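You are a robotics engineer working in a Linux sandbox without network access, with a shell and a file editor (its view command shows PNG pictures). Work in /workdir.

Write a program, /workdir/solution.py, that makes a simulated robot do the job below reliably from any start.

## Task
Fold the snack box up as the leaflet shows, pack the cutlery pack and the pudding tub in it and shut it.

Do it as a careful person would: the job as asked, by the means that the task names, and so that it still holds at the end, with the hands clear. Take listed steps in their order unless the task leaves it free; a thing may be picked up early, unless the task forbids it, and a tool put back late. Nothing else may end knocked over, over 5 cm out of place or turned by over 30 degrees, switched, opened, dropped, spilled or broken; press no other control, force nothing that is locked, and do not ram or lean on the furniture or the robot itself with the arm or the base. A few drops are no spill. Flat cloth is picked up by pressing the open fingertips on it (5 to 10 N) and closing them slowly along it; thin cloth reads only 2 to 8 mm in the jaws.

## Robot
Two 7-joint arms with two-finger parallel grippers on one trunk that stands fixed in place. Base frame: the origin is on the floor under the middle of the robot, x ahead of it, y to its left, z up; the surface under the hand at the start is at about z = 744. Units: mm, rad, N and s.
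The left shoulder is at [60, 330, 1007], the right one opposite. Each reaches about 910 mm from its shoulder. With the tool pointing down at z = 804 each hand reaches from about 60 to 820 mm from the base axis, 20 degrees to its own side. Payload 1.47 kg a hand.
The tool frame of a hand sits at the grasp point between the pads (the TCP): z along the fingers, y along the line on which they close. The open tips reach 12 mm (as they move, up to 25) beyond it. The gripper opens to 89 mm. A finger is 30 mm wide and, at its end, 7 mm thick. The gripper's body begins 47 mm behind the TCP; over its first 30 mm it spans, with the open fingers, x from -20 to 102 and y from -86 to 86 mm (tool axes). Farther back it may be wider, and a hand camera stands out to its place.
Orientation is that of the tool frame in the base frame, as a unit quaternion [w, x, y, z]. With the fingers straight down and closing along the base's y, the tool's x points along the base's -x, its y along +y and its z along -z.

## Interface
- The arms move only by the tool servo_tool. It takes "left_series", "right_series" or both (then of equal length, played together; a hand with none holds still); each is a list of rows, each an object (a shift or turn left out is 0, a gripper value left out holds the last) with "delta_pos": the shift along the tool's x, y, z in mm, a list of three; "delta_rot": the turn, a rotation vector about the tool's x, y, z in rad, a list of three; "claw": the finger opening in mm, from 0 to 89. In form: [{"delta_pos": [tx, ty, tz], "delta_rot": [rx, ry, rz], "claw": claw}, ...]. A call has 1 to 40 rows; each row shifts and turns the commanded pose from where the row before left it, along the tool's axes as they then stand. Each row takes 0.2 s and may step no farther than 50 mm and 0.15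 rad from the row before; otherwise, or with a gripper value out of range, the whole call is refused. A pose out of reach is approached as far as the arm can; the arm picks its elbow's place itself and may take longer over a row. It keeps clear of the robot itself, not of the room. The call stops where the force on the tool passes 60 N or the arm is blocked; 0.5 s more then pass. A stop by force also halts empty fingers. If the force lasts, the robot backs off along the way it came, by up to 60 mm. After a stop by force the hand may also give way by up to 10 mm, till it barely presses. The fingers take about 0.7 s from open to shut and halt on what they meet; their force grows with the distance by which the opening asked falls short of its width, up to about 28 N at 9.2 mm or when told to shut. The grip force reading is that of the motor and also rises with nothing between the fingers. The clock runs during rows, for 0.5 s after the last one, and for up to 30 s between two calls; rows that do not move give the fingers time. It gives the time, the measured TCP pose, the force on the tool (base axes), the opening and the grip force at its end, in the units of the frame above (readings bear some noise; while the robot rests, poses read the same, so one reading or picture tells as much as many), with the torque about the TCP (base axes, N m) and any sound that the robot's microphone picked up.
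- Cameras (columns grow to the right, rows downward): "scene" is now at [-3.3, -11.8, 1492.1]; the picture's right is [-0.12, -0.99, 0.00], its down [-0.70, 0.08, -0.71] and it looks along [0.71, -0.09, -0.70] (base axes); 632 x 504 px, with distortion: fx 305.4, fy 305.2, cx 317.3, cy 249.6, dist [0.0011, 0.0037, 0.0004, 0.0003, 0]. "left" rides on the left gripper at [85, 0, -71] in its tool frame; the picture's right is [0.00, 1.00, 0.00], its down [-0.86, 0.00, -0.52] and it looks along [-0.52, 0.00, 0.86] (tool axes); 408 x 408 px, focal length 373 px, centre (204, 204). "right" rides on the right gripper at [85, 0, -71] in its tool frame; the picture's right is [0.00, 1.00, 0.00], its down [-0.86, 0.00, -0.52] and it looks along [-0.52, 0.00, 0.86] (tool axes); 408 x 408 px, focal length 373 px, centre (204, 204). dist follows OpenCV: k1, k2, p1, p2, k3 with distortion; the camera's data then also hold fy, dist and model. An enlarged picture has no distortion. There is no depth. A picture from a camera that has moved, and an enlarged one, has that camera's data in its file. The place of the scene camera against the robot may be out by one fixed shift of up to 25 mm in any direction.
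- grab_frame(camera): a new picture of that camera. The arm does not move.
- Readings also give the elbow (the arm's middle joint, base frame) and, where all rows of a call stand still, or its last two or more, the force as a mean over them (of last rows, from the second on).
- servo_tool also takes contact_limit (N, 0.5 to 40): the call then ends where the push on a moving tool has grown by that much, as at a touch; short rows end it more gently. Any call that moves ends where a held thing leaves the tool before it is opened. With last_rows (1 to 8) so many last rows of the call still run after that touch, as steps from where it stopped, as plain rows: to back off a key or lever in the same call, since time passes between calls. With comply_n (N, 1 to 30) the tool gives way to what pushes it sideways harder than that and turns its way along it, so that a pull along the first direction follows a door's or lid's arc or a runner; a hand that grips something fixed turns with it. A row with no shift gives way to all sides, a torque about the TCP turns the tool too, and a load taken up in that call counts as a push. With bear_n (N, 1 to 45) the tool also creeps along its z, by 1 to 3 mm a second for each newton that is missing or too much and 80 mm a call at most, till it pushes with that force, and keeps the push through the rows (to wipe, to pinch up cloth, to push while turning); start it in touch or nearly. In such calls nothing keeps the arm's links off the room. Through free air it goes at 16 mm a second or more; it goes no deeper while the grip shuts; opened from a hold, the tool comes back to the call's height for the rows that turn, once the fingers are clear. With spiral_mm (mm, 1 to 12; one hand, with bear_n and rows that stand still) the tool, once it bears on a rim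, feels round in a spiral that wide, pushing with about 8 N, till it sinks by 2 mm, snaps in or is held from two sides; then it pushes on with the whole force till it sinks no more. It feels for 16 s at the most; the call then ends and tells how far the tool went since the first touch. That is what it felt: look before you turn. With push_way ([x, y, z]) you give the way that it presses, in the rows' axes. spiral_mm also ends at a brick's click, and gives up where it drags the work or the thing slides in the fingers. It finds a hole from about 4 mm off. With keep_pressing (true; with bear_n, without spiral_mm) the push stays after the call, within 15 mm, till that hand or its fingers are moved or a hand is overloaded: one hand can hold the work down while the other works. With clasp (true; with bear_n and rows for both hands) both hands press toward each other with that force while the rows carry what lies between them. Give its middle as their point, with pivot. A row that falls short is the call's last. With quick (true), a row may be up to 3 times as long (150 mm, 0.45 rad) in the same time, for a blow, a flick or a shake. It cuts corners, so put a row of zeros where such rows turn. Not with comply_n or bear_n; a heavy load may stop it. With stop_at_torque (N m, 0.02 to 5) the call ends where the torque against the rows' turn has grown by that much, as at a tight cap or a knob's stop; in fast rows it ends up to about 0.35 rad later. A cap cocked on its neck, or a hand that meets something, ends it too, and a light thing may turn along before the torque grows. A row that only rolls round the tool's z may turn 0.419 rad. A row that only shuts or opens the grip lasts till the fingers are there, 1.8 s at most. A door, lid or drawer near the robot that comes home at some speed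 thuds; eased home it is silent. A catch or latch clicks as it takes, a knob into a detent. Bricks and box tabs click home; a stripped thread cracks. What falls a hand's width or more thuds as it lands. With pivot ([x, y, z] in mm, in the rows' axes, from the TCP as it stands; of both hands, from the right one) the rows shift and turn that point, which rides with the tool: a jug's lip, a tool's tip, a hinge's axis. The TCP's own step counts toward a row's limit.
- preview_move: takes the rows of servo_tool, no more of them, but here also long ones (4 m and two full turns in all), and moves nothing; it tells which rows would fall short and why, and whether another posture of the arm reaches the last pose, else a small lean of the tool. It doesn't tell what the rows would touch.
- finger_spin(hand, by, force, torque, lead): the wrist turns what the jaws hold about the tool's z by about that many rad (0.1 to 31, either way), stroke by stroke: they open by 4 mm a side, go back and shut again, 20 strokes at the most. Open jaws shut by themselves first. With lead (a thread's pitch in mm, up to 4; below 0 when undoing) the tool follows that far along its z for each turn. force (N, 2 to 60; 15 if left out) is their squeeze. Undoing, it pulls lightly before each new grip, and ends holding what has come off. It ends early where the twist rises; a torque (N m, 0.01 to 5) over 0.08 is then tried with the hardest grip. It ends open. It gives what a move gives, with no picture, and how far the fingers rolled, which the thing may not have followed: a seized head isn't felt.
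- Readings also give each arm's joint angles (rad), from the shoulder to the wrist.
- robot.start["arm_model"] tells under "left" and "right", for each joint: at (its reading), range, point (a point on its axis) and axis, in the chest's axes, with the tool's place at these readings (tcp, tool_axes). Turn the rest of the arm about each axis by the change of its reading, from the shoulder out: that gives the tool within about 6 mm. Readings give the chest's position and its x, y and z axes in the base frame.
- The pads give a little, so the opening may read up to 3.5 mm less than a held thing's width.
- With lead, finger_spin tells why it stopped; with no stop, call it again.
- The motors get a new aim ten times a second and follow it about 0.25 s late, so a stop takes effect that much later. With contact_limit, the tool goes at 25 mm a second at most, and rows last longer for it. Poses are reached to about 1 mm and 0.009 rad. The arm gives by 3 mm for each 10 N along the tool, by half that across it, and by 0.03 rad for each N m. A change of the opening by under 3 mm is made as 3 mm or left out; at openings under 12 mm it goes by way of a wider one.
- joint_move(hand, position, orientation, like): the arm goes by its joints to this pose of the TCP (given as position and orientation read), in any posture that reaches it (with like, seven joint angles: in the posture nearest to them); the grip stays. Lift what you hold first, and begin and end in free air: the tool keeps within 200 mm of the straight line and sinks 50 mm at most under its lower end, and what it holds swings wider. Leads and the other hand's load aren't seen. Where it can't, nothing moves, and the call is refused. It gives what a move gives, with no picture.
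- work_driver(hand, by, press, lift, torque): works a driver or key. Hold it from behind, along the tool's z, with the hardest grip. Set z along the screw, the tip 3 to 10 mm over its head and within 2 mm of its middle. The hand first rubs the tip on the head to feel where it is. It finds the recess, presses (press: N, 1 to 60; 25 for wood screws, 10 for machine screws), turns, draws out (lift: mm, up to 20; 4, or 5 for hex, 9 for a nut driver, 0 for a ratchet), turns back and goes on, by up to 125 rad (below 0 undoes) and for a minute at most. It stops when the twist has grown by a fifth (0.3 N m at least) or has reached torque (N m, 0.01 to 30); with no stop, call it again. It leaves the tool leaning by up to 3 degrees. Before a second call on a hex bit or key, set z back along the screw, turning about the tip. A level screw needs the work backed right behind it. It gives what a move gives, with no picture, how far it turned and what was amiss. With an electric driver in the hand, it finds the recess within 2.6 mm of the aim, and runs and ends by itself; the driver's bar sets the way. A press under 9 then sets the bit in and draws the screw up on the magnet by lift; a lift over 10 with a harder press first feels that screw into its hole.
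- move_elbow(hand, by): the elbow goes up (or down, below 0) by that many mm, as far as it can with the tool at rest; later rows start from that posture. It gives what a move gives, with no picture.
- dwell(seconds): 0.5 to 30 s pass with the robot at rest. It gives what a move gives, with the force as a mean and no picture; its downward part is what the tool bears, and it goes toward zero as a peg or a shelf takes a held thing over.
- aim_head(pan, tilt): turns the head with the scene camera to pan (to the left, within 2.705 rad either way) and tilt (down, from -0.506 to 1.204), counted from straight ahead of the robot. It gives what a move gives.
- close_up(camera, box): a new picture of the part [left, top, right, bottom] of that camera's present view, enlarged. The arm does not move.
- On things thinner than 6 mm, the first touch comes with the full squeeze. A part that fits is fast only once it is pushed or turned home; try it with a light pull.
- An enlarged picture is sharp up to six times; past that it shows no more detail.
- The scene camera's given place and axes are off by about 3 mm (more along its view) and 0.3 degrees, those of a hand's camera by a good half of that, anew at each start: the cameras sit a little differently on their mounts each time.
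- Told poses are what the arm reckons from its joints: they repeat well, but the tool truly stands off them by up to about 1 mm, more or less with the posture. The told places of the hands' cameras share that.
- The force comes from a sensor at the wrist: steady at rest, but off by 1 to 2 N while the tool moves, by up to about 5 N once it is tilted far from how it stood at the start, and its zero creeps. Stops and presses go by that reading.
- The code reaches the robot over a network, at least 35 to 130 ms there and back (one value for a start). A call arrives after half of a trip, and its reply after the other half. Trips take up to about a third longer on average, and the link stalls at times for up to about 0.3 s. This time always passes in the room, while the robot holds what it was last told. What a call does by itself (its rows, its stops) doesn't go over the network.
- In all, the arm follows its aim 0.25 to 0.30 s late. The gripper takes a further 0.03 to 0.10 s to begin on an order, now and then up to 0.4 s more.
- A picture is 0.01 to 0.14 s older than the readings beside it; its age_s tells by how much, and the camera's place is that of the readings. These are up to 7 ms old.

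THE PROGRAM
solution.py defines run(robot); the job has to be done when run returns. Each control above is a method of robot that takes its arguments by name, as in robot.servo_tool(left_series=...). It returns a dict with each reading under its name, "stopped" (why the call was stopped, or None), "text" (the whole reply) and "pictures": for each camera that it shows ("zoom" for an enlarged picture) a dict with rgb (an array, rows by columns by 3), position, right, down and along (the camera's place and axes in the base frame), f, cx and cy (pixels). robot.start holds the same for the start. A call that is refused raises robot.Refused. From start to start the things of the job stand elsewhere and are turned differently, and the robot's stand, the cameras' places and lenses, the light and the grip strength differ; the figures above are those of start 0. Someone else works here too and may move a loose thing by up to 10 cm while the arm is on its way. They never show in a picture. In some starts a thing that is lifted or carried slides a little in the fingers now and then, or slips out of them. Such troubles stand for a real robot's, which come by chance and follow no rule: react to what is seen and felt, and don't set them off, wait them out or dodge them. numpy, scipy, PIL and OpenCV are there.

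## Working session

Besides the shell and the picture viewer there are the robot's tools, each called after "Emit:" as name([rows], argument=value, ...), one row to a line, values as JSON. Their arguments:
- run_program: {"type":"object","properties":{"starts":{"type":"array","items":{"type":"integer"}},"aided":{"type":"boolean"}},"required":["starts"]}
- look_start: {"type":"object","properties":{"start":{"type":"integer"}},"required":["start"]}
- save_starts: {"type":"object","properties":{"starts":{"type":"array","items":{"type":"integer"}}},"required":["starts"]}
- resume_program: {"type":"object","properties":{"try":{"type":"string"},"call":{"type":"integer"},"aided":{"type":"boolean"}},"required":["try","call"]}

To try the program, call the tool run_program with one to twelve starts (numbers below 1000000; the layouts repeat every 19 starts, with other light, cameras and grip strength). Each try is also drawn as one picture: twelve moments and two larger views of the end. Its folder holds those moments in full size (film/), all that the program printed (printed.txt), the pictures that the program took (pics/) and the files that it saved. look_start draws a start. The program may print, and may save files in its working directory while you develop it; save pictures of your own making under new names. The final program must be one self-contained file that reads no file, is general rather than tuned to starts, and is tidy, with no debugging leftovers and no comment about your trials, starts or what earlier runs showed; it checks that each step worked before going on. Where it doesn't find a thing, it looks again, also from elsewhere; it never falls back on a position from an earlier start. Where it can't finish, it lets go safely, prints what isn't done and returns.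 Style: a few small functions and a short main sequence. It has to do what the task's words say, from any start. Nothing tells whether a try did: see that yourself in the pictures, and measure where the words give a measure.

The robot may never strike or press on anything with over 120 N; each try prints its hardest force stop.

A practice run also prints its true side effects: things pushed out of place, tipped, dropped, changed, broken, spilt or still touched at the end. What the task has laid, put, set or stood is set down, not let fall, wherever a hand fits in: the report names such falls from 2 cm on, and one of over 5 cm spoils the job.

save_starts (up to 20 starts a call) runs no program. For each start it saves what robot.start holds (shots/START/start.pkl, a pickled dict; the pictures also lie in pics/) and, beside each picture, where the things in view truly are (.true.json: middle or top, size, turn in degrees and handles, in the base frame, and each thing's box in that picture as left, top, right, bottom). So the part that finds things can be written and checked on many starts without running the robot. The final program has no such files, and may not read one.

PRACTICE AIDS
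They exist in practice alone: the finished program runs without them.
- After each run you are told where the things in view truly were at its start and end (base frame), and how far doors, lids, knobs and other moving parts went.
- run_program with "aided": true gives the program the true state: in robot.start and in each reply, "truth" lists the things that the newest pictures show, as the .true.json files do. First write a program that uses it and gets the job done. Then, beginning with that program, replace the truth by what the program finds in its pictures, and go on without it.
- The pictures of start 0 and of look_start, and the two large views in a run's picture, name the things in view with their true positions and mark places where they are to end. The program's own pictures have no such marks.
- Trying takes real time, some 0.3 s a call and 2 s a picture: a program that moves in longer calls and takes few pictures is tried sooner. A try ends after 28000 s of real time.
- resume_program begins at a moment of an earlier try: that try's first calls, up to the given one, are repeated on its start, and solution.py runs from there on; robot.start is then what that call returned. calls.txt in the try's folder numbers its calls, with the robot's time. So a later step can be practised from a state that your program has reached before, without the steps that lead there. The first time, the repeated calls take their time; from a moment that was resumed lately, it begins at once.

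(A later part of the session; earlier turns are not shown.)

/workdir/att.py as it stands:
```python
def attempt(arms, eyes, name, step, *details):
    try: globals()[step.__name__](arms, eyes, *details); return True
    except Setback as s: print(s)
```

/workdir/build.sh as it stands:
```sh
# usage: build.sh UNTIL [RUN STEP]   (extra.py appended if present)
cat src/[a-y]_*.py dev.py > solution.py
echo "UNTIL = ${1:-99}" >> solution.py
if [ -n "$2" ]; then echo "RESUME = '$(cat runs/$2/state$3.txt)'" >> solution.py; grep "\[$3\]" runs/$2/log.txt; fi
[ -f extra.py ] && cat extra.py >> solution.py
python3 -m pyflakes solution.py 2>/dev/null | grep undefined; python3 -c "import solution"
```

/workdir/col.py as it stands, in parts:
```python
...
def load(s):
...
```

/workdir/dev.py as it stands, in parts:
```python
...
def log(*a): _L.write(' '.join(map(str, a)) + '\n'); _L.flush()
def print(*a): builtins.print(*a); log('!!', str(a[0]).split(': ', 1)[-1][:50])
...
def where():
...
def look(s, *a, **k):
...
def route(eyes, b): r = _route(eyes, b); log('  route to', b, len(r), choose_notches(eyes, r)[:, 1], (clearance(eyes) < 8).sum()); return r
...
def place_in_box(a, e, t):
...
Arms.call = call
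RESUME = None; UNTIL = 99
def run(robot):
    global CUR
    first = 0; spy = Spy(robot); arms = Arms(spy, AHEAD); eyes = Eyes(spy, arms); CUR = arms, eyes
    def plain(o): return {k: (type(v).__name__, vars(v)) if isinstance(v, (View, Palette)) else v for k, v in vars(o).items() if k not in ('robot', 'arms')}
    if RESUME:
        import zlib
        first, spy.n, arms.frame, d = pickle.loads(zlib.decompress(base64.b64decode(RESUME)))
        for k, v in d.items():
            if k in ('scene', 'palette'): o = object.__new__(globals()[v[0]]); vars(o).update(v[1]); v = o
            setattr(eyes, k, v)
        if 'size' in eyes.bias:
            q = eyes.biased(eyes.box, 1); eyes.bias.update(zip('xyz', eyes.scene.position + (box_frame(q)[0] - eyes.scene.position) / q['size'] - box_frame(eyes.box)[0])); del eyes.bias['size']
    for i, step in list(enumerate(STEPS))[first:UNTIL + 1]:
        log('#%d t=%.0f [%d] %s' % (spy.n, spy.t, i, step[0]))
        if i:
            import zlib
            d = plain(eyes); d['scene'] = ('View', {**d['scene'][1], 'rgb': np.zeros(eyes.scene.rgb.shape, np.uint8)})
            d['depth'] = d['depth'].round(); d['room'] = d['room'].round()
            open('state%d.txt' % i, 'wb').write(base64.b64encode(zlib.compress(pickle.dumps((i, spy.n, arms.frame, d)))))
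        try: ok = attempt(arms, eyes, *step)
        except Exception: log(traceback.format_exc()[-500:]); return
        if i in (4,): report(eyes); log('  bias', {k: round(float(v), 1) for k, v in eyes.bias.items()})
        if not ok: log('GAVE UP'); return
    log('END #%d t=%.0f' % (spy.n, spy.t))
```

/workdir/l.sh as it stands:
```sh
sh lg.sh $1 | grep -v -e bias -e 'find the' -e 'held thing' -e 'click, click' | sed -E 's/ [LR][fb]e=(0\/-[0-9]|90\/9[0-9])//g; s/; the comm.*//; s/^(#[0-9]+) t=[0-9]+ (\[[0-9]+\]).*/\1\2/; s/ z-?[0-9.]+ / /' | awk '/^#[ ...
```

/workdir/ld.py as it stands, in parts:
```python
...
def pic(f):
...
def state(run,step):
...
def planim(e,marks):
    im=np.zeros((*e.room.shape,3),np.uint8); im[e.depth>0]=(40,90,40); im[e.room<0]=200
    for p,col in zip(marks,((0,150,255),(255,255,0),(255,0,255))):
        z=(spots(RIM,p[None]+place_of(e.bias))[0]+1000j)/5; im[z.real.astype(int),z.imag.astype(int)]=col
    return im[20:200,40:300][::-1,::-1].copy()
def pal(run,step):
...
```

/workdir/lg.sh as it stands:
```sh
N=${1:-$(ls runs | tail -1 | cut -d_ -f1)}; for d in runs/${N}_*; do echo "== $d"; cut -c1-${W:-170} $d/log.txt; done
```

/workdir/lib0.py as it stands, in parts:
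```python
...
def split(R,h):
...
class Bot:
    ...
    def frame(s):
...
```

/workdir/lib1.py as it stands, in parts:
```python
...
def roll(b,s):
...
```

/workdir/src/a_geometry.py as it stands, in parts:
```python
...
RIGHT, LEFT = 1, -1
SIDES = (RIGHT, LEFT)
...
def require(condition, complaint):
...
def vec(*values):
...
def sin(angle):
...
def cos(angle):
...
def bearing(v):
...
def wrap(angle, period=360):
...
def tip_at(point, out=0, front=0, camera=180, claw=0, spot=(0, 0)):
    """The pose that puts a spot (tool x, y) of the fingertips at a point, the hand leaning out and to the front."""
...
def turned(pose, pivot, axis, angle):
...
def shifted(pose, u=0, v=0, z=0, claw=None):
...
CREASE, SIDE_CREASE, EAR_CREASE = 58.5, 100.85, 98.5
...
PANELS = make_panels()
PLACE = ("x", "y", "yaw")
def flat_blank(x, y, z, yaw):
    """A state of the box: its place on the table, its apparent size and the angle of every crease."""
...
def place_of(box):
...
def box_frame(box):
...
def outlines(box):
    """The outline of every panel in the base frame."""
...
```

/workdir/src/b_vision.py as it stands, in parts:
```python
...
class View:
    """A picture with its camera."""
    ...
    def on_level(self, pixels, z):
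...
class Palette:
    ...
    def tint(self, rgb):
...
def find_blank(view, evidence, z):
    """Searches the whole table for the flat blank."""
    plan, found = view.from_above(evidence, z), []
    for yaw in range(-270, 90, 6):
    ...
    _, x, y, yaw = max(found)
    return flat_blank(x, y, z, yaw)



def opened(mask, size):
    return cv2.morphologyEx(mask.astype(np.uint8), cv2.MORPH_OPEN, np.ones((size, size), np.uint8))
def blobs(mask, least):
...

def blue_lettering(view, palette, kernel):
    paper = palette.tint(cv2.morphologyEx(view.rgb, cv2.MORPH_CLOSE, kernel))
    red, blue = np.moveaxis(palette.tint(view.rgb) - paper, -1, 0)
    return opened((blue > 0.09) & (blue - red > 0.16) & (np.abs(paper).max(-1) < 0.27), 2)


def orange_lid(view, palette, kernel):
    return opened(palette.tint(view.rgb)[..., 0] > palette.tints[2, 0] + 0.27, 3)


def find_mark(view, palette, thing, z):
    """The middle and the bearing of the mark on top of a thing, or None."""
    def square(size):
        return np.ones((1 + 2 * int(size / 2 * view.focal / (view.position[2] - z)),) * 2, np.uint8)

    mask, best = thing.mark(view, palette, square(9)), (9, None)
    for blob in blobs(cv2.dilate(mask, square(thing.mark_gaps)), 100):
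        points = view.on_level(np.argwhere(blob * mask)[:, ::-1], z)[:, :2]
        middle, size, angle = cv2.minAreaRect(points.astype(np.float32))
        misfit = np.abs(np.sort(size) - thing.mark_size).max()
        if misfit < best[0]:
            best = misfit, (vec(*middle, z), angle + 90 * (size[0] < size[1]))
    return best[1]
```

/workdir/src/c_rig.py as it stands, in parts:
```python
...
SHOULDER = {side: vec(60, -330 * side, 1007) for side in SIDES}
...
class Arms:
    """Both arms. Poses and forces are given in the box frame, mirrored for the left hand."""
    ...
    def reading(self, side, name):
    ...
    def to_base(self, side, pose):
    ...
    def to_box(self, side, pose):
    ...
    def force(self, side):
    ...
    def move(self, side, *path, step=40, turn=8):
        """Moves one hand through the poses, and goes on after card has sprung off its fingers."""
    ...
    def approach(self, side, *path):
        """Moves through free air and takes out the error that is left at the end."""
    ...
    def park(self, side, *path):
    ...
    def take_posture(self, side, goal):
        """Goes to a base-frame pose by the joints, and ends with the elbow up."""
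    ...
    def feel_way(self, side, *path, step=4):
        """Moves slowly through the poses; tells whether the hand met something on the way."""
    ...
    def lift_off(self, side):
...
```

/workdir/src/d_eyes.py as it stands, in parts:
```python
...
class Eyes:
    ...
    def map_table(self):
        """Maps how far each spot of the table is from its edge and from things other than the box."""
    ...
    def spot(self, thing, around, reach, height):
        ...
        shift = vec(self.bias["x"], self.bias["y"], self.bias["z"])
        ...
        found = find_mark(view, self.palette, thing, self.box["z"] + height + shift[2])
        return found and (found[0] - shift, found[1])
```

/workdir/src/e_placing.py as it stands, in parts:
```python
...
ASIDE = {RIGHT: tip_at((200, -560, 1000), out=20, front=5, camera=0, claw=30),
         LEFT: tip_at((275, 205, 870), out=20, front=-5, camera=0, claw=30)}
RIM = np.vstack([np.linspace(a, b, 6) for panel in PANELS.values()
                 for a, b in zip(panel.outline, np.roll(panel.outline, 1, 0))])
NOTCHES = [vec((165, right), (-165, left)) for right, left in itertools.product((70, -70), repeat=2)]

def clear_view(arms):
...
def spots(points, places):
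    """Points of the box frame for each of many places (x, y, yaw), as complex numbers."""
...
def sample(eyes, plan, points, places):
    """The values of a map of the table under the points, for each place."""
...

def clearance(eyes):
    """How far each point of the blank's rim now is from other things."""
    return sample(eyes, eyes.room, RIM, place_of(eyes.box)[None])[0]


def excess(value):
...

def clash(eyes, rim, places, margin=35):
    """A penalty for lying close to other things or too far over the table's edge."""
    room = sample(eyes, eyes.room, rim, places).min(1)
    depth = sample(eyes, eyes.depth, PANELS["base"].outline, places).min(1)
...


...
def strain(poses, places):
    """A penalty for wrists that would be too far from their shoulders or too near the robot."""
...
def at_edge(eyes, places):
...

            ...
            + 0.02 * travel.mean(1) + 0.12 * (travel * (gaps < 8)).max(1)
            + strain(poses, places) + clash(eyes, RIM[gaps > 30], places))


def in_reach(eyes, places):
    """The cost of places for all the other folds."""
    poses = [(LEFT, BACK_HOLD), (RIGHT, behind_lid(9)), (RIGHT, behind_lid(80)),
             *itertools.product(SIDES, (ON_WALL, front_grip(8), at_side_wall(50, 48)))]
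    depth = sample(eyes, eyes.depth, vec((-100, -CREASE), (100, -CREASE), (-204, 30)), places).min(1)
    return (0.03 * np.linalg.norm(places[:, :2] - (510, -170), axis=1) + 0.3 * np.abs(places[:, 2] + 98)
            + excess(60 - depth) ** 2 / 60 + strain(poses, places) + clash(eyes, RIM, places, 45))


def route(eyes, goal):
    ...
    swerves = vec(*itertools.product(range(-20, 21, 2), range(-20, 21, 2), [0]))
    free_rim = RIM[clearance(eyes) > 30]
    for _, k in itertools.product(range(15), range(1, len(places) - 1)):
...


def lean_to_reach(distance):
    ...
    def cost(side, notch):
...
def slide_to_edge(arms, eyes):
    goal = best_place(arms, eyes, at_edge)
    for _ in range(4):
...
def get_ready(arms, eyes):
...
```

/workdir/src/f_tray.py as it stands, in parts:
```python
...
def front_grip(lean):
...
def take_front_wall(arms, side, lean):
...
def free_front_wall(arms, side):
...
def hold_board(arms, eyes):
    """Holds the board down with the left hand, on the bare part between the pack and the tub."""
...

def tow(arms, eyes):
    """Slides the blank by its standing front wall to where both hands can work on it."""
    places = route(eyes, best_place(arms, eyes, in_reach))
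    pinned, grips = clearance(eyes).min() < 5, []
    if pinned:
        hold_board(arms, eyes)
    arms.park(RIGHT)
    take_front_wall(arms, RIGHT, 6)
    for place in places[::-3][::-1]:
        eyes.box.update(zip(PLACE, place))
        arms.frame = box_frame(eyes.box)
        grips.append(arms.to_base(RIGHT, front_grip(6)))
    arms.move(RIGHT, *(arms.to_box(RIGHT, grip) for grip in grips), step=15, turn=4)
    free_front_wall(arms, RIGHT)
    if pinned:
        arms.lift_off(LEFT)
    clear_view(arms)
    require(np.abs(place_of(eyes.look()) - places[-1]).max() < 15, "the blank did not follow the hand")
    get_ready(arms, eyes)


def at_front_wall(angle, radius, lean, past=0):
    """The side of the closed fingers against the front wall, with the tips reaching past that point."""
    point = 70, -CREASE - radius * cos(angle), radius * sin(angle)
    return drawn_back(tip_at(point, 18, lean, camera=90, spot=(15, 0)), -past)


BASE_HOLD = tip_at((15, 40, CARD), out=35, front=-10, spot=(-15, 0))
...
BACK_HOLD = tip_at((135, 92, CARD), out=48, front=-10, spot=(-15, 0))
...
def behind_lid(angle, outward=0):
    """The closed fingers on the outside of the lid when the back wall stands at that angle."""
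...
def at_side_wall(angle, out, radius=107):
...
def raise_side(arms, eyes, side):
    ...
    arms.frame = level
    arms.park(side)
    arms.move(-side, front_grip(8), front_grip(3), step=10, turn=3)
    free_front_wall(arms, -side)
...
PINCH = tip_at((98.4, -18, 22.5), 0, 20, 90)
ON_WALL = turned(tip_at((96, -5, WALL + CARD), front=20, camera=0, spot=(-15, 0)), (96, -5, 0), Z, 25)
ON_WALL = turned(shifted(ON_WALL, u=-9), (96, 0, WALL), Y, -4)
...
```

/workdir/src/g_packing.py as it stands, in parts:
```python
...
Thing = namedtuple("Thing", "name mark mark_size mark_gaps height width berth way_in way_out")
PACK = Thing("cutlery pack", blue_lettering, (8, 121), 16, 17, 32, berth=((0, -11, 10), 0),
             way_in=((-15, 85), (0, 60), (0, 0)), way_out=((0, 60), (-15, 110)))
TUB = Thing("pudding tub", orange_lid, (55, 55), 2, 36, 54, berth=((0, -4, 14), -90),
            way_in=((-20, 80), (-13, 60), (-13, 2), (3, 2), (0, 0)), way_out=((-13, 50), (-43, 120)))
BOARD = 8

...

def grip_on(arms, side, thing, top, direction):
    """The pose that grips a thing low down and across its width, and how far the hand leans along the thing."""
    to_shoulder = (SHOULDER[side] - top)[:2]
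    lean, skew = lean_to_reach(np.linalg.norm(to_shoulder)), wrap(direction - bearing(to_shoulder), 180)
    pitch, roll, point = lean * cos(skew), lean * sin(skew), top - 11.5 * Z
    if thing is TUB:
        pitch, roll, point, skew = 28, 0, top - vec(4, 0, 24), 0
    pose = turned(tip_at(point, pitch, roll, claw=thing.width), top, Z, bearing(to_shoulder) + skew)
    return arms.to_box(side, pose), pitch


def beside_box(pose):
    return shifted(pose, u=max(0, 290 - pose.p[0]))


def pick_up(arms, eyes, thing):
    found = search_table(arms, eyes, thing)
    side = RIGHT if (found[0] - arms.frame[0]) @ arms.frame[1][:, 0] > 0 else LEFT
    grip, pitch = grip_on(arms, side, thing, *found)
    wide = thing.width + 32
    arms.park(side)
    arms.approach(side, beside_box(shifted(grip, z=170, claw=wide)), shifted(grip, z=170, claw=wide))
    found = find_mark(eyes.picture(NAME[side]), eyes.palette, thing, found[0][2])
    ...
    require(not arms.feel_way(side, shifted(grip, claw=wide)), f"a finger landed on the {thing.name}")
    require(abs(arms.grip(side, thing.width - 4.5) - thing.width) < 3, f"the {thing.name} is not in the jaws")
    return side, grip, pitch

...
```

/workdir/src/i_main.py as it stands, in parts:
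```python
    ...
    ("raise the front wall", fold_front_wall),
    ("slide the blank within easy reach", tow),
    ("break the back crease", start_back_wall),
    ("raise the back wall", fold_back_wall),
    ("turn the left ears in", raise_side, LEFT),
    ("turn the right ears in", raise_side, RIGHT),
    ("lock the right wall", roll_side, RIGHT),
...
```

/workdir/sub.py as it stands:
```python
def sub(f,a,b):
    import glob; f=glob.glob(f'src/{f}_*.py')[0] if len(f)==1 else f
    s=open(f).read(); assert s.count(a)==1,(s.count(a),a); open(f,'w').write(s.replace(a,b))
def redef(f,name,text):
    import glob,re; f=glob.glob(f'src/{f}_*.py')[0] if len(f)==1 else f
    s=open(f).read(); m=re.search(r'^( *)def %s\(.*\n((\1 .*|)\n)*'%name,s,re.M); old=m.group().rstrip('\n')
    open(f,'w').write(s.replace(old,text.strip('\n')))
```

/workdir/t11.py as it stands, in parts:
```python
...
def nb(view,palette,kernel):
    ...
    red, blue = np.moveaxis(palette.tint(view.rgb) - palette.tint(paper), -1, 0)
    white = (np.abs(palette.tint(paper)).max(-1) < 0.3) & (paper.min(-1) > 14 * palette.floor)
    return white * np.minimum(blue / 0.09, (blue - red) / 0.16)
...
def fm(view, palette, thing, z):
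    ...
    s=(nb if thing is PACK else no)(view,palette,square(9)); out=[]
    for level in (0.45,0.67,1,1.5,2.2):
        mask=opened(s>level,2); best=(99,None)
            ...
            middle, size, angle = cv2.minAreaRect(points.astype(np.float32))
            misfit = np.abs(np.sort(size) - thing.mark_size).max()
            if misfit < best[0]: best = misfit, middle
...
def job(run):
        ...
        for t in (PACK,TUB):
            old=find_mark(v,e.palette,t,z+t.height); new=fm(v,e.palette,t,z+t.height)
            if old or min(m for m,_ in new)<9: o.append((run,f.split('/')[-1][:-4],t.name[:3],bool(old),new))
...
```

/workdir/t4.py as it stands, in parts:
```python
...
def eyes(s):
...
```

```bash
cd /workdir && cat > t12.py <<'E'
import pickle,numpy as np
R=pickle.load(open('marks.pkl','rb'))
for r,f,t,old,new in R:
    b=min(new,key=lambda x:x[0])
    if r>'071_start3' and (not old or b[0]>4 or 'zoom' not in f): print(r[1:].replace('_start','_'),f,t,int(old),*[round(m) for m,_ in new],b[1] and np.round(b[1]))
print(len(R),sum(x[3] for x in R))
E
python3 t12.py | awk '{k=$1 $3 $10 $11 $12; if(k!=p) print; p=k}'
```

```text
71_7 019_right pud 1 4 2 2 5 99 [646. -29.]
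71_7 022_zoom cut 0 9 8 60 73 99 [ 752. -146.]
71_7 022_zoom pud 1 5 5 5 6 99 [656. -41.]
71_7 026_zoom cut 0 14 7 64 72 78 [ 752. -146.]
71_7 056_right pud 1 5 4 3 4 99 [606.  -7.]
71_7 102_zoom cut 1 18 10 9 34 75 [ 696. -236.]
71_7 107_right pud 1 5 4 2 3 99 [615. -94.]
71_7 110_zoom pud 1 6 6 6 7 99 [ 624. -106.]
71_7 116_zoom cut 1 15 11 8 60 99 [ 696. -237.]
71_9 022_zoom pud 1 99 99 35 37 39 [ 251. -292.]
71_9 026_zoom pud 1 99 99 46 37 39 [ 215. -136.]
76_1 097_right pud 1 8 10 10 13 99 [681. 113.]
76_1 279_left cut 1 2 2 1 2 96 [671. 250.]
76_1 279_left pud 0 8 9 10 14 99 [678. 118.]
76_1 301_zoom cut 0 0 0 2 3 99 [ 474. -154.]
76_1 310_left pud 1 1 1 2 13 99 [680. 112.]
76_1 324_zoom cut 0 0 0 2 2 99 [ 474. -153.]
76_1 342_zoom cut 1 56 57 57 58 99 [ 478. -124.]
76_11 329_left cut 1 1 1 2 69 99 [ 601. -166.]
76_11 352_zoom pud 1 6 6 7 7 99 [549. -47.]
76_11 357_zoom pud 0 24 8 99 99 99 [ 340. -511.]
76_11 366_zoom pud 1 6 6 7 7 99 [549. -47.]
76_11 396_zoom pud 0 27 5 99 99 99 [ 331. -514.]
76_11 405_zoom pud 1 6 6 7 7 99 [549. -47.]
76_2 282_left cut 1 3 2 1 2 69 [617. 187.]
76_2 315_left pud 0 1 2 4 46 99 [754. 199.]
76_2 333_left pud 0 1 1 4 45 99 [755. 199.]
76_2 352_left pud 0 1 2 5 46 99 [754. 200.]
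76_6 052_right cut 1 0 2 6 17 99 [458. 195.]
76_6 335_left cut 1 1 1 1 2 96 [468. 208.]
76_6 335_left pud 1 6 7 7 8 10 [372. 296.]
76_6 356_zoom cut 0 1 2 3 87 99 [ 467. -197.]
76_6 399_zoom cut 0 15 2 2 2 87 [ 468. -197.]
76_6 421_zoom cut 0 1 2 3 87 99 [ 467. -197.]
76_7 018_right pud 1 4 2 2 4 99 [646. -30.]
76_7 020_zoom cut 0 8 8 58 73 79 [ 753. -146.]
76_7 020_zoom pud 0 8 8 9 9 99 [656. -43.]
76_7 024_zoom cut 0 8 7 58 74 99 [ 752. -146.]
76_7 054_right pud 1 4 4 1 5 99 [617. -18.]
76_7 298_left cut 0 1 1 44 51 99 [756. -37.]
76_7 313_zoom cut 0 23 22 21 3 91 [ 458. -337.]
76_7 314_zoom cut 0 7 82 92 99 99 [ 773. -506.]
76_7 315_zoom cut 0 22 22 21 20 2 [ 458. -336.]
76_7 336_zoom cut 0 22 21 21 2 99 [ 458. -337.]
76_7 366_zoom cut 0 23 22 21 20 2 [ 458. -336.]
76_7 370_zoom pud 0 7 7 8 8 35 [625. -25.]
76_7 375_zoom cut 0 21 20 17 5 28 [ 460. -312.]
76_7 376_zoom cut 0 22 22 21 2 83 [ 458. -337.]
76_7 384_zoom pud 0 7 7 8 8 36 [625. -25.]
76_7 389_zoom cut 0 21 20 17 7 28 [ 460. -312.]
76_7 390_zoom cut 0 22 22 21 2 99 [ 458. -337.]
76_9 349_left cut 1 2 1 2 44 70 [533. 279.]
76_9 349_left pud 1 5 5 6 8 99 [402. 259.]
76_9 382_zoom pud 1 37 99 51 36 38 [ 216. -140.]
76_9 417_left pud 1 1 1 2 4 99 [400. 256.]
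76_9 452_zoom cut 1 99 99 99 99 99 None
289 245
```

```bash
cd /workdir && python3 - <<'E'
from sub import *
sub('t11.py',"(np.abs(palette.tint(paper)).max(-1) < 0.3) & (paper.min(-1) > 14 * palette.floor)","(np.abs(palette.tint(paper)).max(-1) < 0.35) & (cv2.erode(paper, kernel) > 0.65 * cv2.dilate(paper, kernel)).all(-1)")
sub('t11.py',"misfit = np.abs(np.sort(size) - thing.mark_size).max()","misfit = np.abs(vec(min(size), 2 * cv2.minEnclosingCircle(points.astype(np.float32))[1]) - thing.mark_size).max()")
sub('t11.py',"0)+5","0)+6")
sub('t11.py',"(0.45,0.67,1,1.5,2.2)","(0.35,0.5,0.7,1,1.4)")
E
cat > t12.py <<'E'
import pickle,numpy as np
R=pickle.load(open('marks.pkl','rb'))
for r,f,t,old,new in R:
    b=min(new,key=lambda x:x[0])
    if (b[0]>3.5 or not old): print(r[1:].replace('_start','_'),f,t,int(old),*[round(m) for m,_ in new],b[1] and np.round(b[1],-1))
print(len(R),sum(x[3] for x in R))
for t in ('cut','pud'): print(t,np.sum([[m<4 for m,_ in x[4]] for x in R if x[2]==t],0))
E
python3 t11.py >/dev/null 2>&1; python3 t12.py | awk '{k=$1 $3 $10 $11 $12; if(k!=p) print; p=k}'
```

```text
60_48 152_zoom cut 0 66 5 75 90 99 [ 410. -110.]
60_48 168_zoom cut 0 95 6 7 40 99 [ 370. -240.]
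68_7 022_zoom pud 1 5 5 5 6 6 [660. -40.]
69_12 018_right pud 0 4 3 4 5 99 [740.  60.]
69_13 013_right cut 0 8 11 82 99 99 [ 830. -430.]
69_13 020_zoom cut 0 5 80 97 99 99 [ 530. -190.]
69_18 017_right cut 0 1 1 14 99 99 [700.  50.]
69_7 017_right cut 0 29 2 59 72 72 [ 820. -150.]
69_7 020_zoom pud 1 5 5 5 5 6 [660. -40.]
69_7 044_zoom cut 1 16 5 7 11 13 [790. -70.]
69_7 311_zoom cut 1 16 9 10 11 23 [780. -70.]
71_11 015_right cut 0 1 92 99 99 99 [ 570. -710.]
71_3 054_right cut 0 7 1 14 70 99 [580. 110.]
71_3 373_zoom cut 1 75 75 75 76 76 [ 560. -180.]
71_3 390_zoom cut 1 81 99 99 99 99 [ 550. -170.]
71_3 390_zoom pud 1 26 7 6 5 4 [ 510. -200.]
71_3 405_zoom cut 1 93 99 99 99 99 [ 670. -360.]
71_3 405_zoom pud 1 29 7 6 5 4 [ 510. -200.]
71_3 420_zoom cut 1 77 80 99 99 99 [ 670. -350.]
71_3 420_zoom pud 1 28 7 6 5 4 [ 520. -200.]
71_3 440_zoom pud 1 29 34 35 6 5 [ 490. -180.]
71_3 460_zoom pud 1 24 14 6 5 4 [ 480. -180.]
71_7 022_zoom pud 1 5 5 5 5 6 [650. -40.]
71_7 056_right pud 1 7 6 5 4 5 [610. -10.]
71_7 102_zoom cut 1 26 26 30 33 35 [ 780. -130.]
71_7 110_zoom pud 1 5 6 6 6 7 [ 620. -110.]
71_7 116_zoom cut 1 62 70 71 73 75 [ 430. -140.]
71_9 022_zoom pud 1 99 99 99 35 33 [ 210. -130.]
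71_9 026_zoom pud 1 99 99 99 46 37 [ 210. -140.]
76_1 018_right cut 0 33 3 59 99 99 [690. -20.]
76_1 047_right cut 0 9 79 99 99 99 [ 640. -300.]
76_1 097_right pud 1 8 8 11 11 11 [680. 110.]
76_1 279_left pud 0 8 9 9 10 13 [680. 120.]
76_1 301_zoom cut 0 0 0 1 2 2 [ 470. -150.]
76_1 342_zoom cut 1 26 43 44 53 72 [ 480. -140.]
76_11 176_zoom cut 0 9 19 19 26 99 [ 280. -330.]
76_11 352_zoom pud 1 6 6 6 7 7 [550. -50.]
76_2 277_zoom pud 1 7 6 6 5 4 [760. 200.]
76_2 315_left pud 0 1 1 2 4 41 [750. 200.]
76_2 329_zoom pud 1 7 6 6 5 4 [760. 200.]
76_2 333_left pud 0 1 1 2 4 40 [750. 200.]
76_2 348_zoom pud 1 7 6 6 5 4 [760. 200.]
76_2 352_left pud 0 1 1 2 5 41 [750. 200.]
76_6 147_zoom pud 0 9 47 51 99 99 [ 250. -220.]
76_6 335_left pud 1 6 7 7 8 8 [370. 300.]
76_6 356_zoom cut 0 0 1 2 3 74 [ 470. -200.]
76_7 020_zoom pud 0 8 8 8 9 9 [660. -40.]
76_7 054_right cut 0 13 2 48 99 99 [ 290. -100.]
76_7 313_zoom cut 0 1 1 1 1 2 [ 460. -340.]
76_7 370_zoom pud 0 7 7 7 8 8 [620. -20.]
76_7 376_zoom cut 0 1 1 1 1 2 [ 460. -340.]
76_7 384_zoom pud 0 7 7 7 8 8 [620. -20.]
76_7 390_zoom cut 0 1 1 1 1 2 [ 460. -340.]
76_9 349_left pud 1 4 5 6 6 7 [400. 260.]
76_9 381_zoom cut 1 4 4 7 8 9 [ 420. -170.]
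76_9 382_zoom pud 1 28 39 99 51 32 [450. -90.]
76_9 405_zoom cut 1 4 4 7 8 9 [ 420. -170.]
76_9 466_zoom cut 1 66 69 76 78 86 [ 410. -190.]
76_9 481_zoom cut 1 36 76 76 78 99 [ 410. -170.]
283 246
cut [ 86 115 110 108  85]
pud [ 35  51  98 110 110]
```

```bash
cd /workdir && cat > t13.py <<'E'
from t11 import *
ims=[]
for run,f,thing in (('071_start3','373_zoom',PACK),('071_start7','102_zoom',PACK),('076_start9','381_zoom',PACK),('076_start11','352_zoom',TUB),('076_start7','370_zoom',TUB),('076_start9','382_zoom',TUB)):
    e=pal(run,4); view=View(pic(f'runs/{run}/pics/{f}.png')); z=e.box['z']+20+e.bias['z']
    k=np.ones((1 + 2 * int(9 / 2 * view.focal / (view.position[2] - z)),) * 2, np.uint8)
    mask=opened((nb if thing is PACK else no)(view,e.palette,k)>0.7,2)
    im=view.rgb.clip(0,255).astype(np.uint8); im[mask>0]=(255,0,255); ims.append(cv2.resize(im,(420,420))[:340])
Image.fromarray(np.vstack([np.hstack(ims[:3]),np.hstack(ims[3:])])).save('m.png')
E
python3 t13.py
```

```text
(no output)
```

View /workdir/m.png

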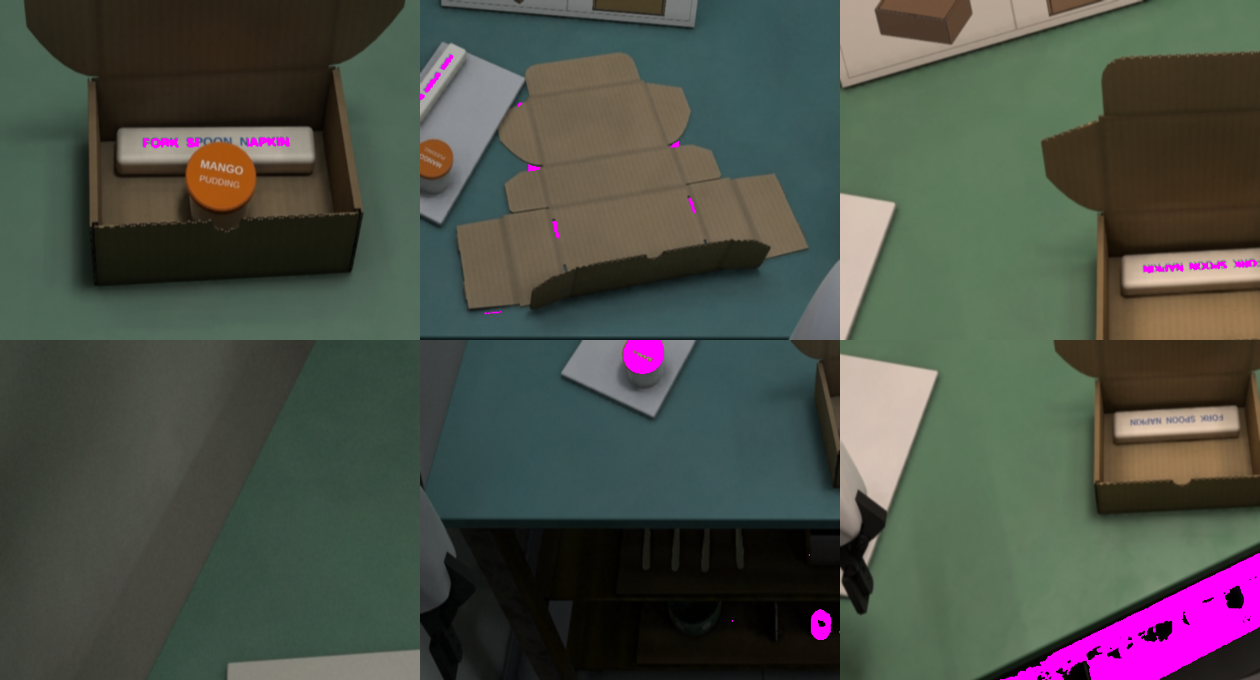

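```bash
cd /workdir && python3 - <<'E'
from sub import *
redef('b','blue_lettering','''
def blue_lettering(view, palette, kernel):
    """How clearly each pixel is blue print on evenly white paper."""
    paper = cv2.morphologyEx(view.rgb, cv2.MORPH_CLOSE, kernel)
    even = (cv2.erode(paper, kernel) > 0.65 * cv2.dilate(paper, kernel)).all(-1)
    white = np.abs(palette.tint(paper)).max(-1) < 0.35
    red, blue = np.moveaxis(palette.tint(view.rgb) - palette.tint(paper), -1, 0)
    return even * white * np.minimum(blue / 0.09, (blue - red) / 0.16)
''')
redef('b','orange_lid','''
def orange_lid(view, palette, kernel):
    """How clearly each pixel is redder than the card."""
    return (palette.tint(view.rgb)[..., 0] - palette.tints[2, 0]) / 0.22
''')
redef('b','find_mark','''
def find_mark(view, palette, thing, z):
    """The middle and the bearing of the mark on top of a thing, or None."""
    def square(size):
        return np.ones((1 + 2 * int(size / 2 * view.focal / (view.position[2] - z)),) * 2, np.uint8)

    clarity, best = thing.mark(view, palette, square(9)), (9, None)
    for level in (0.7, 1, 1.4):
        mask = opened(clarity > level, 2)
        for blob in blobs(cv2.dilate(mask, square(thing.mark_gaps)), 100):
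            points = view.on_level(np.argwhere(blob * mask)[:, ::-1], z)[:, :2].astype(np.float32)
            middle, size, angle = cv2.minAreaRect(points)
            misfit = np.abs(vec(min(size), 2 * cv2.minEnclosingCircle(points)[1]) - thing.mark_size).max()
            if misfit < best[0]:
                best = misfit, (vec(*middle, z), angle + 90 * (size[0] < size[1]))
    return best[1]
''')
sub('b',"    return flat_blank(x, y, z, yaw)\n\n\n\n","    return flat_blank(x, y, z, yaw)\n\n\n")
sub('d',"""        return found and (found[0] - shift, found[1])""","""        if found and cv2.pointPolygonTest(self.table[:, :2].copy(), tuple(found[0][:2]), False) > 0:
            return found[0] - shift, found[1]
        return None""")
E
cat > t13.py <<'E'
from ld import *
from col import load
for s in range(19):
    T=load(s)[0]; T2=load(s+19)[0]; o=[]
    for n in ('cutlery pack','pudding tub'):
        t=T.get(n) or T2.get(n); d=(SHOULDER[LEFT]-t['centre'])[:2]
        o+=[np.round(t['centre'][:2]),round(np.linalg.norm(d))]
        if n[0]=='c': o+=['skew',round(wrap(t['yaw']-bearing(d),180))]
    print(s,*o)
e=state('076_start9',4); print(e.table,e.table.dtype, cv2.pointPolygonTest(e.table[:, :2].copy(), tuple(vec(216,-140)), False))
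E
python3 t13.py
```

```text
0 [766. 165.] 725 skew 32 [685.  54.] 683
1 [669. 250.] 614 skew 66 [679. 113.] 656
2 [619. 188.] 577 skew -15 [755. 202.] 707
3 [583. 107.] 569 skew -11 [720. 110.] 696
4 [557. 112.] 543 skew -1 [692. 136.] 661
5 [693.  66.] 686 skew -58 [788. -32.] 813
6 [473. 196.] 434 skew -73 [396. 310.] 337
7 [785. -23.] 806 skew -3 [649. -35.] 693
8 [658. 341.] 598 skew -63 [780. 278.] 722
9 [537. 278.] 480 skew -20 [401. 256.] 349
10 [656.  57.] 656 skew 36 [751. 156.] 713
11 [ 599. -169.] 735 skew -59 [544. -43.] 611
12 [749. 197.] 702 skew 61 [736.  60.] 728
13 [478. 179.] 444 skew -88 [518.  48.] 538
14 [722. 286.] 663 skew -61 [603. 354.] 544
15 [631. 383.] 573 skew -32 [767. 402.] 711
16 [705.  94.] 687 skew -76 [771. -26.] 795
17 [758.  41.] 755 skew 81 [747. 178.] 704
18 [705.  44.] 706 skew 17 [826. 109.] 797
[[ 185.31073  457.04504  741.3813 ]
 [ 352.43353 -881.19116  741.3813 ]
 [1209.5396  -774.1533   741.3813 ]
 [1042.4167   564.0829   741.3813 ]] float32 -1.0
```

```bash
cd /workdir && cat > t13.py <<'E'
from ld import *
def rim(box):
    shapes = outlines({**box, **dict.fromkeys(PLACE, 0)}).values()
    return np.vstack([np.linspace(a, b, 6) for points in shapes for a, b in zip(points, np.roll(points, 1, 0))])
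tb=turned(tip_at((0,-4,14),28,claw=54),(0,-4,14),Z,-90)
P={'wall':ON_WALL,'fg':front_grip(8),'sw':at_side_wall(50,48),'pinch':PINCH,'inner':tip_at((60,-18,72),0,20,90)}
def c2(e,places):
    poses=[(RIGHT, behind_lid(80)),(LEFT,tb),*itertools.product(SIDES,P.values())]
    depth = sample(e, e.depth, vec((-100, -CREASE), (100, -CREASE), (-150, 30)), places).min(1)
    return (0.03 * np.linalg.norm(places[:, :2] - (510, -170), axis=1) + 0.3 * np.abs(places[:, 2] + 98)
            + excess(60 - depth) ** 2 / 60 + strain(poses, places) + clash(e, rim(e.box), places, 45))
M=[]
places = vec(*itertools.product(range(280, 641, 6), range(-460, 21, 15), range(-120, -69, 5)))
for r in ('076_start1','076_start2','076_start6','076_start7','076_start9','076_start11','071_start3','071_start15'):
    e5=state(r,5); e=state(r,7); h=place_of(e.box); c=c2(e,places); g=places[c.argmin()]
    print(r,place_of(e5.box).round(),in_reach(e5,place_of(e5.box)[None]).round(),h.round(),c2(e,h[None]).round(),g,c.min().round())
    M.append(planim(e,[h,g]))
Image.fromarray(np.vstack([np.hstack(M[:4]),np.hstack(M[4:])])).save('m.png')
E
python3 t13.py; sh l.sh 076 | sed -n '/start11/,/start2/p;/start9/,$p' | cut -c1-150
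```

```text
076_start1 [ 465. -160. -100.] [2.] [ 451. -156. -104.] [4.] [ 508. -175. -100.] 1.0
076_start2 [ 508. -175. -100.] [1.] [ 494. -170. -106.] [5.] [ 508. -175. -100.] 1.0
076_start6 [ 442. -190. -100.] [3.] [ 430. -184. -106.] [5.] [ 508. -190. -100.] 1.0
076_start7 [ 483. -341.  -95.] [6.] [ 474. -340.  -97.] [26.] [ 484. -310. -100.] 6.0
076_start9 [ 418. -175. -100.] [3.] [ 406. -171. -104.] [6.] [ 508. -175. -100.] 1.0
076_start11 [ 334. -431. -105.] [19.] [ 328. -428. -109.] [240.] [ 400. -340.  -90.] 52.0
071_start3 [ 508. -206. -100.] [2.] [ 496. -203. -104.] [3.] [ 502. -205. -100.] 2.0
071_start15 [586. -40. -95.] [6.] [ 567.  -35. -101.] [18.] [ 622. -160. -100.] 4.0
== runs/076_start11
#17[2]  box 315 -559 -82.8 err 0.2 0.2 -0.0 z-0.3
  route to [ 322. -370. -115.] 55 [70. 70.] 0
  box 302 -368 -107.7 err 1.4 1.0 -0.1 z-0.3
#50[3]!! the left hand fell short.
  box 312 -375 -113.3 err -2.7 -1.9 0.9 front=0/78
  box 314 -372 -115.3 err -1.5 1.1 0.0 front=70
#81[4]  route to [ 334. -430. -105.] 19 [70. 70.] 0
  box 334 -430 -104.8 err -1.3 0.5 0.2 z-0.3
  box 334 -431 -104.8 err -0.5 0.1 0.2 z-0.3
#105[5]  box 336 -431 -104.8 err -8.0 2.1 0.2 z-29.3
#126[6]  box 328 -428 -108.5 err 0.4 -0.2 0.5 back=87
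#146[7]  box 328 -426 -108.4 err -0.7 0.9 0.2 back=66 Lo=44/43 Lbe=76
#169[8]  box 328 -426 -108.2 err -0.4 0.9 -0.1 back=68 Ro=122/44 Rbe=89/92 Lo=44/43
#192[9]!! the right hand fell short.
  box 326 -424 -109.3 err -3.0 2.6 -1.4 back=82 Ro=122/50 Rt=0/42 Rw=0/10 Lo=44/43
  heard#244 lock_tabs+11 CC [4, 1]
  box 326 -426 -109.5 err -0.8 1.1 -0.1 back=88 Rw=0/13 Lo=44/42
#251[10]  heard#271 lock_tabs+11 CC [0, 2]
  box 323 -425 -110.1 err -2.0 1.6 -1.0 back=89 Rw=0/13
#278[11]  in box None [-337.  171.   16.] 8
!! the left hand fell short.
  box 324 -425 -110.1 err -1.4 1.4 -0.7 back=89/89 Rw=0/13
  in box None [-34. -29.  44.] 1
!! the cutlery pack is not in view.
  box 323 -425 -110.1 err -2.0 1.6 -1.0 back=89 Rw=0/13
  in box None [-35. -29.  44.] 1
!! the cutlery pack is not in view.
GAVE UP
== runs/076_start2
== runs/076_start9
#17[2]  box 439 -170 -30.4 err 0.1 -0.1 0.4 z0.1
  route to [ 352. -190.  -85.] 48 [70. 70.] 0
  box 352 -191 -83.5 err -0.3 0.1 0.2 z0.1
#47[3]  box 354 -188 -88.0 err -1.5 -0.2 0.3 front=82
#61[4]  box 355 -188 -87.9 err -1.4 -0.4 0.4 z0.1
  route to [ 418. -175. -100.] 20 [ 70. -70.] 0
  box 417 -175 -99.8 err -1.4 -0.7 0.2 z0.1
  box 418 -175 -99.8 err -0.8 -0.5 0.2 z0.1
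#85[5]#105[6]  box 406 -171 -104.0 err -0.8 -0.7 0.4 back=88
#123[7]  box 406 -172 -103.5 err -1.3 -0.9 0.6 back=68 Lo=45/44 Lbe=92
#146[8]  box 405 -170 -103.1 err -1.0 0.1 0.1 back=67 Ro=44/43 Rbe=89/91 Lo=45/44
#169[9]  heard#196 lock_tabs+11 CC [5, -1]
  box 404 -170 -102.5 err -0.5 -0.9 0.7 back=88 Lo=44/43
#203[10]!! the left hand fell short.
  box 392 -157 -102.0 err -0.8 0.5 0.3 back=88 Lo=104/90 Lt=0/73 Li=0/105
  heard#275 lock_tabs+11 CC [0, 3]
  box 390 -157 -101.6 err -1.0 -0.7 0.4 back=90
#282[11]  in box None [-456.   57.   17.] 76
  in box [  3. -13.] [  2. -11.  11.] 1
#318[12]  in box [ 2. 34.] [ 0. 36. 11.] 0
#325[13]  in box None [-407.  -73.   26.] -12
  stop#339 pick_up+6 stopped in row 10 (right hand): the arm was blocked (arm near the robot's body)
!! stopped in row 10 (right hand): the arm was blocke
  in box None [-407.  -73.   26.] -12
!! the pudding tub is caught on the way in.
  box 380 -151 -95.4 err -0.5 -0.4 0.3 back=90
  in box [ 2. -8.] [ 2. -4. 20.] -18
#387[14]  box 379 -150 -94.9 err 0.0 -0.4 0.2 flap=38
#404[15]  box 379 -150 -94.9 err -0.3 -0.3 -0.1 flap=37 Rw=97/95
#418[16]  box 378 -150 -94.7 err -0.8 -0.3 0.2 flap=37 Rw=97/95 Lw=90/96
#432[17]  lid seen 90 90.9
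END #459 t=965
```

View /workdir/m.png

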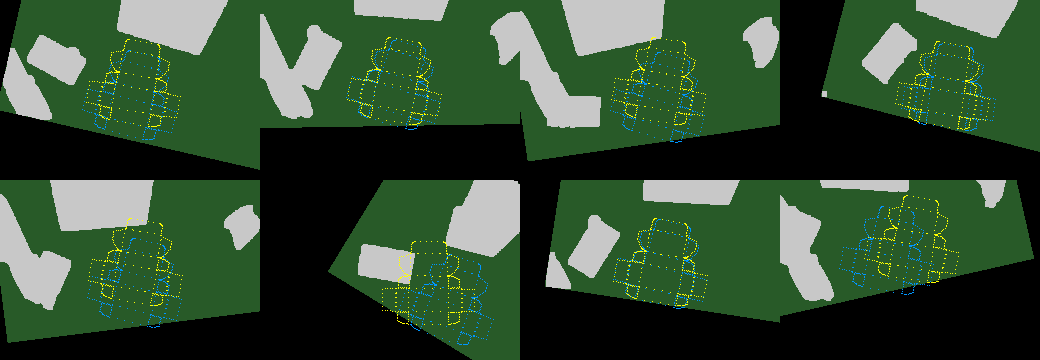

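```bash
cd /workdir && sed -n '204,222p' runs/076_start9/calls.txt | cut -c1-260; echo; sed -n '200,210p;51,62p' runs/076_start11/calls.txt | cut -c1-260
```

```text
204 515.1 s servo_tool
205 516.5 s servo_tool
206 517.8 s servo_tool
207 520.0 s servo_tool
208 522.3 s servo_tool
209 525.1 s servo_tool
210 526.6 s servo_tool
211 528.1 s servo_tool
212 529.8 s servo_tool
213 531.4 s servo_tool
214 532.4 s servo_tool
215 534.0 s servo_tool
216 536.0 s servo_tool
217 536.8 s servo_tool
218 537.8 s servo_tool
219 539.9 s servo_tool
220 542.3 s servo_tool
221 544.1 s servo_tool
222 545.5 s servo_tool

51 94.5 s servo_tool
52 95.7 s servo_tool
53 96.7 s servo_tool
54 97.7 s servo_tool
55 101.5 s servo_tool
56 109.2 s servo_tool
57 119.8 s dwell
58 122.6 s servo_tool
59 123.6 s servo_tool
60 125.5 s servo_tool
61 127.7 s servo_tool
62 128.8 s servo_tool
200 515.9 s joint_move
201 516.0 s close_up
202 519.5 s servo_tool
203 522.3 s servo_tool
204 525.4 s servo_tool
205 526.8 s servo_tool
206 528.2 s servo_tool
207 529.8 s servo_tool
208 530.8 s servo_tool
209 532.8 s servo_tool
210 533.8 s servo_tool
```

```bash
cd /workdir && cp -r src src076 && python3 - <<'E'
from sub import *
sub('e','''RIM = np.vstack([np.linspace(a, b, 6) for panel in PANELS.values()
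                 for a, b in zip(panel.outline, np.roll(panel.outline, 1, 0))])
''','')
sub('e','''def clearance(eyes):''','''def rim(eyes):
    """Points along the edges of all panels as they now stand, in the box frame."""
    shapes = outlines({**eyes.box, **dict.fromkeys(PLACE, 0)}).values()
    return np.vstack([np.linspace(a, b, 6) for shape in shapes for a, b in zip(shape, np.roll(shape, 1, 0))])


def clearance(eyes):''')
sub('e','eyes.room, RIM, place_of','eyes.room, rim(eyes), place_of')
sub('e','def clash(eyes, rim, places','def clash(eyes, points, places')
sub('e','sample(eyes, eyes.room, rim, places)','sample(eyes, eyes.room, points, places)')
sub('e','RIM[gaps > 30]','rim(eyes)[gaps > 30]')
sub('e','RIM[clearance(eyes) > 30]','rim(eyes)[clearance(eyes) > 30]')
redef('e','in_reach','''
def in_reach(eyes, places):
    """The cost of places for the folds that are still to come."""
    poses = [(RIGHT, behind_lid(80)), *itertools.product(SIDES, (ON_WALL, PINCH, front_grip(8), at_side_wall(50, 48)))]
    poses += [(LEFT, berth_of(TUB, TUB_PITCH))] if eyes.box["back"] else [(LEFT, BACK_HOLD), (RIGHT, behind_lid(9))]
    depth = sample(eyes, eyes.depth, vec((-100, -CREASE), (100, -CREASE), (-204, 30)), places).min(1)
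    return (0.03 * np.linalg.norm(places[:, :2] - (510, -170), axis=1) + 0.3 * np.abs(places[:, 2] + 98)
            + excess(60 - depth) ** 2 / 60 + strain(poses, places) + clash(eyes, rim(eyes), places, 45))
''')
redef('e','best_place','''
def overview(arms, eyes):
    clear_view(arms)
    eyes.look()
    eyes.map_table()


def best_place(eyes, cost):
    places = vec(*itertools.product(range(280, 641, 6), range(-460, 21, 15), range(-120, -69, 5)))
    return places[cost(eyes, places).argmin()]
''')
sub('e','    goal = best_place(arms, eyes, at_edge)','    overview(arms, eyes)\n    goal = best_place(eyes, at_edge)')
redef('f','tow','''
def tow(arms, eyes):
    """Slides the blank by its standing front wall to where both hands can work on it best."""
    grips = []
    take_front_wall(arms, RIGHT, 6)
    for place in route(eyes, best_place(eyes, in_reach))[::-3][::-1]:
        eyes.box.update(zip(PLACE, place))
        arms.frame = box_frame(eyes.box)
        grips.append(arms.to_base(RIGHT, front_grip(6)))
    arms.move(RIGHT, *(arms.to_box(RIGHT, grip) for grip in grips), step=15, turn=4)
    free_front_wall(arms, RIGHT)
    require(np.abs(place_of(eyes.box) - place_of(eyes.look())).max() < 15, "the blank did not follow the hand")


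def bring_in_reach(arms, eyes):
    overview(arms, eyes)
    pinned = clearance(eyes).min() < 5
    if pinned:
        hold_board(arms, eyes)
    arms.park(RIGHT)
    tow(arms, eyes)
    if pinned:
        arms.lift_off(LEFT)
    clear_view(arms)
    eyes.look()
    get_ready(arms, eyes)
''')
sub('i','''("slide the blank within easy reach", tow),''','''("slide the blank within easy reach", bring_in_reach),''')
sub('i','''fold_back_wall),
''','''fold_back_wall),
    ("slide the blank in front of the robot", tow),
''')
sub('g','BOARD = 8','BOARD, TUB_PITCH, SQUEEZE = 8, 28, 4.5')
redef('g','grip_on','''
def grip_on(arms, side, thing, top, direction):
    """The pose that grips a thing low down and across its width, and how far the hand leans along the thing."""
    to_shoulder = (SHOULDER[side] - top)[:2]
    distance, box_distance = np.linalg.norm(to_shoulder), np.linalg.norm((SHOULDER[side] - arms.frame[0])[:2])
    if thing is TUB:
        pitch, roll, point, skew = TUB_PITCH, 0, top - vec(4, 0, 24), -120 * side * (distance < 500)
    else:
        lean, skew = lean_to_reach(distance), wrap(direction - bearing(to_shoulder), 180)
        pitch, roll, point = max(lean * cos(skew), lean_to_reach(box_distance)), lean * sin(skew), top - 11.5 * Z
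    pose = turned(tip_at(point, pitch, roll, claw=thing.width), top, Z, bearing(to_shoulder) + skew)
    return arms.to_box(side, pose), pitch


def berth_of(thing, pitch):
    point, heading = thing.berth
    return shifted(turned(tip_at(point, pitch, claw=thing.width), point, Z, heading), claw=thing.width - SQUEEZE)


def holds(arms, side, thing):
    return abs(arms.pose(side).claw - thing.width) < 3
''')
sub('g','''    arms.park(side)
    arms.approach(side, beside''','''    arms.take_posture(-side, ASIDE[-side])
    arms.park(side)
    arms.approach(side, beside''')
sub('g','''    require(abs(arms.grip(side, thing.width - 4.5) - thing.width) < 3, f"the {thing.name} is not in the jaws")
    return side, grip, pitch''','''    arms.grip(side, thing.width - SQUEEZE)
    require(holds(arms, side, thing), f"the {thing.name} is not in the jaws")
    return side, pitch''')
redef('g','pack','''
def carry_in(arms, eyes, side, thing, berth):
    way_in = [shifted(berth, v=v, z=z) for v, z in thing.way_in]
    lifted = shifted(arms.pose(side), z=45, claw=berth.claw)
    arms.move(side, lifted, step=15)
    arms.move(side, beside_box(lifted), shifted(way_in[0], u=270, v=-30, z=-35), step=25)
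    eyes.look()
    arms.move(side, shifted(way_in[0], u=200, v=-20), way_in[0], step=25)
    require(holds(arms, side, thing), f"the {thing.name} slipped out")
    arms.feel_way(side, *way_in[1:])
    require(arms.pose(side).p[2] < berth.p[2] + 8, f"the {thing.name} is caught on the way in")


def put_back(arms, side, grip):
    clear, lifted = shifted(arms.pose(side), z=110 - arms.pose(side).p[2], claw=grip.claw), shifted(grip, z=45)
    arms.move(side, clear, beside_box(clear), beside_box(lifted), lifted, step=20)
    arms.feel_way(side, grip)


def pack(arms, eyes, thing):
    if place_in_box(arms, eyes, thing):
        return
    side, pitch = pick_up(arms, eyes, thing)
    grip, berth, free = arms.aim[side], berth_of(thing, pitch), thing.width * 1.27
    try:
        carry_in(arms, eyes, side, thing, berth)
    except Setback:
        if holds(arms, side, thing):
            put_back(arms, side, arms.to_box(side, grip))
        raise
    arms.grip(side, free)
    way_out = [shifted(berth, v=v, z=z, claw=free) for v, z in thing.way_out]
    arms.move(side, *way_out, shifted(way_out[-1], u=270, v=-20), step=25)
    for side in SIDES:
        arms.park(side)
    eyes.look()
    require(place_in_box(arms, eyes, thing), f"the {thing.name} is not seen in the box")
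''')
sub('dev.py',"RESUME = None;","""_play = Arms.play
def play(s, series, **k):
    want = {h: p[-1] for h, p in series.items()}; r = _play(s, series, **k)
    if r and 'fell short' in r:
        for h in want: log('  short#%d' % s.robot.n, where(), np.round(s.to_box(h, want[h]).p), np.round(s.pose(h).p), np.round(s.reading(h, 'joint angles'), 1), np.round(s.reading(h, 'elbow')), np.round(s.force(h)), s.readings['text'][:150].split('\\n')[0])
    return r
Arms.play = play
SHIFT = 0
RESUME = None;""")
sub('dev.py',"        for k, v in d.items():\n            if k in ('scene'","        first += SHIFT\n        for k, v in d.items():\n            if k in ('scene'")
sub('ld.py','spots(RIM,','spots(rim(e),')
E
cat att.py - > extra.py <<'E'
SHIFT=1
VERBOSE=('roll_over','lock_tabs','E')
E
sh build.sh 11 076_start9 10
```

```text
#203 t=511 [10] lock the left wall
```

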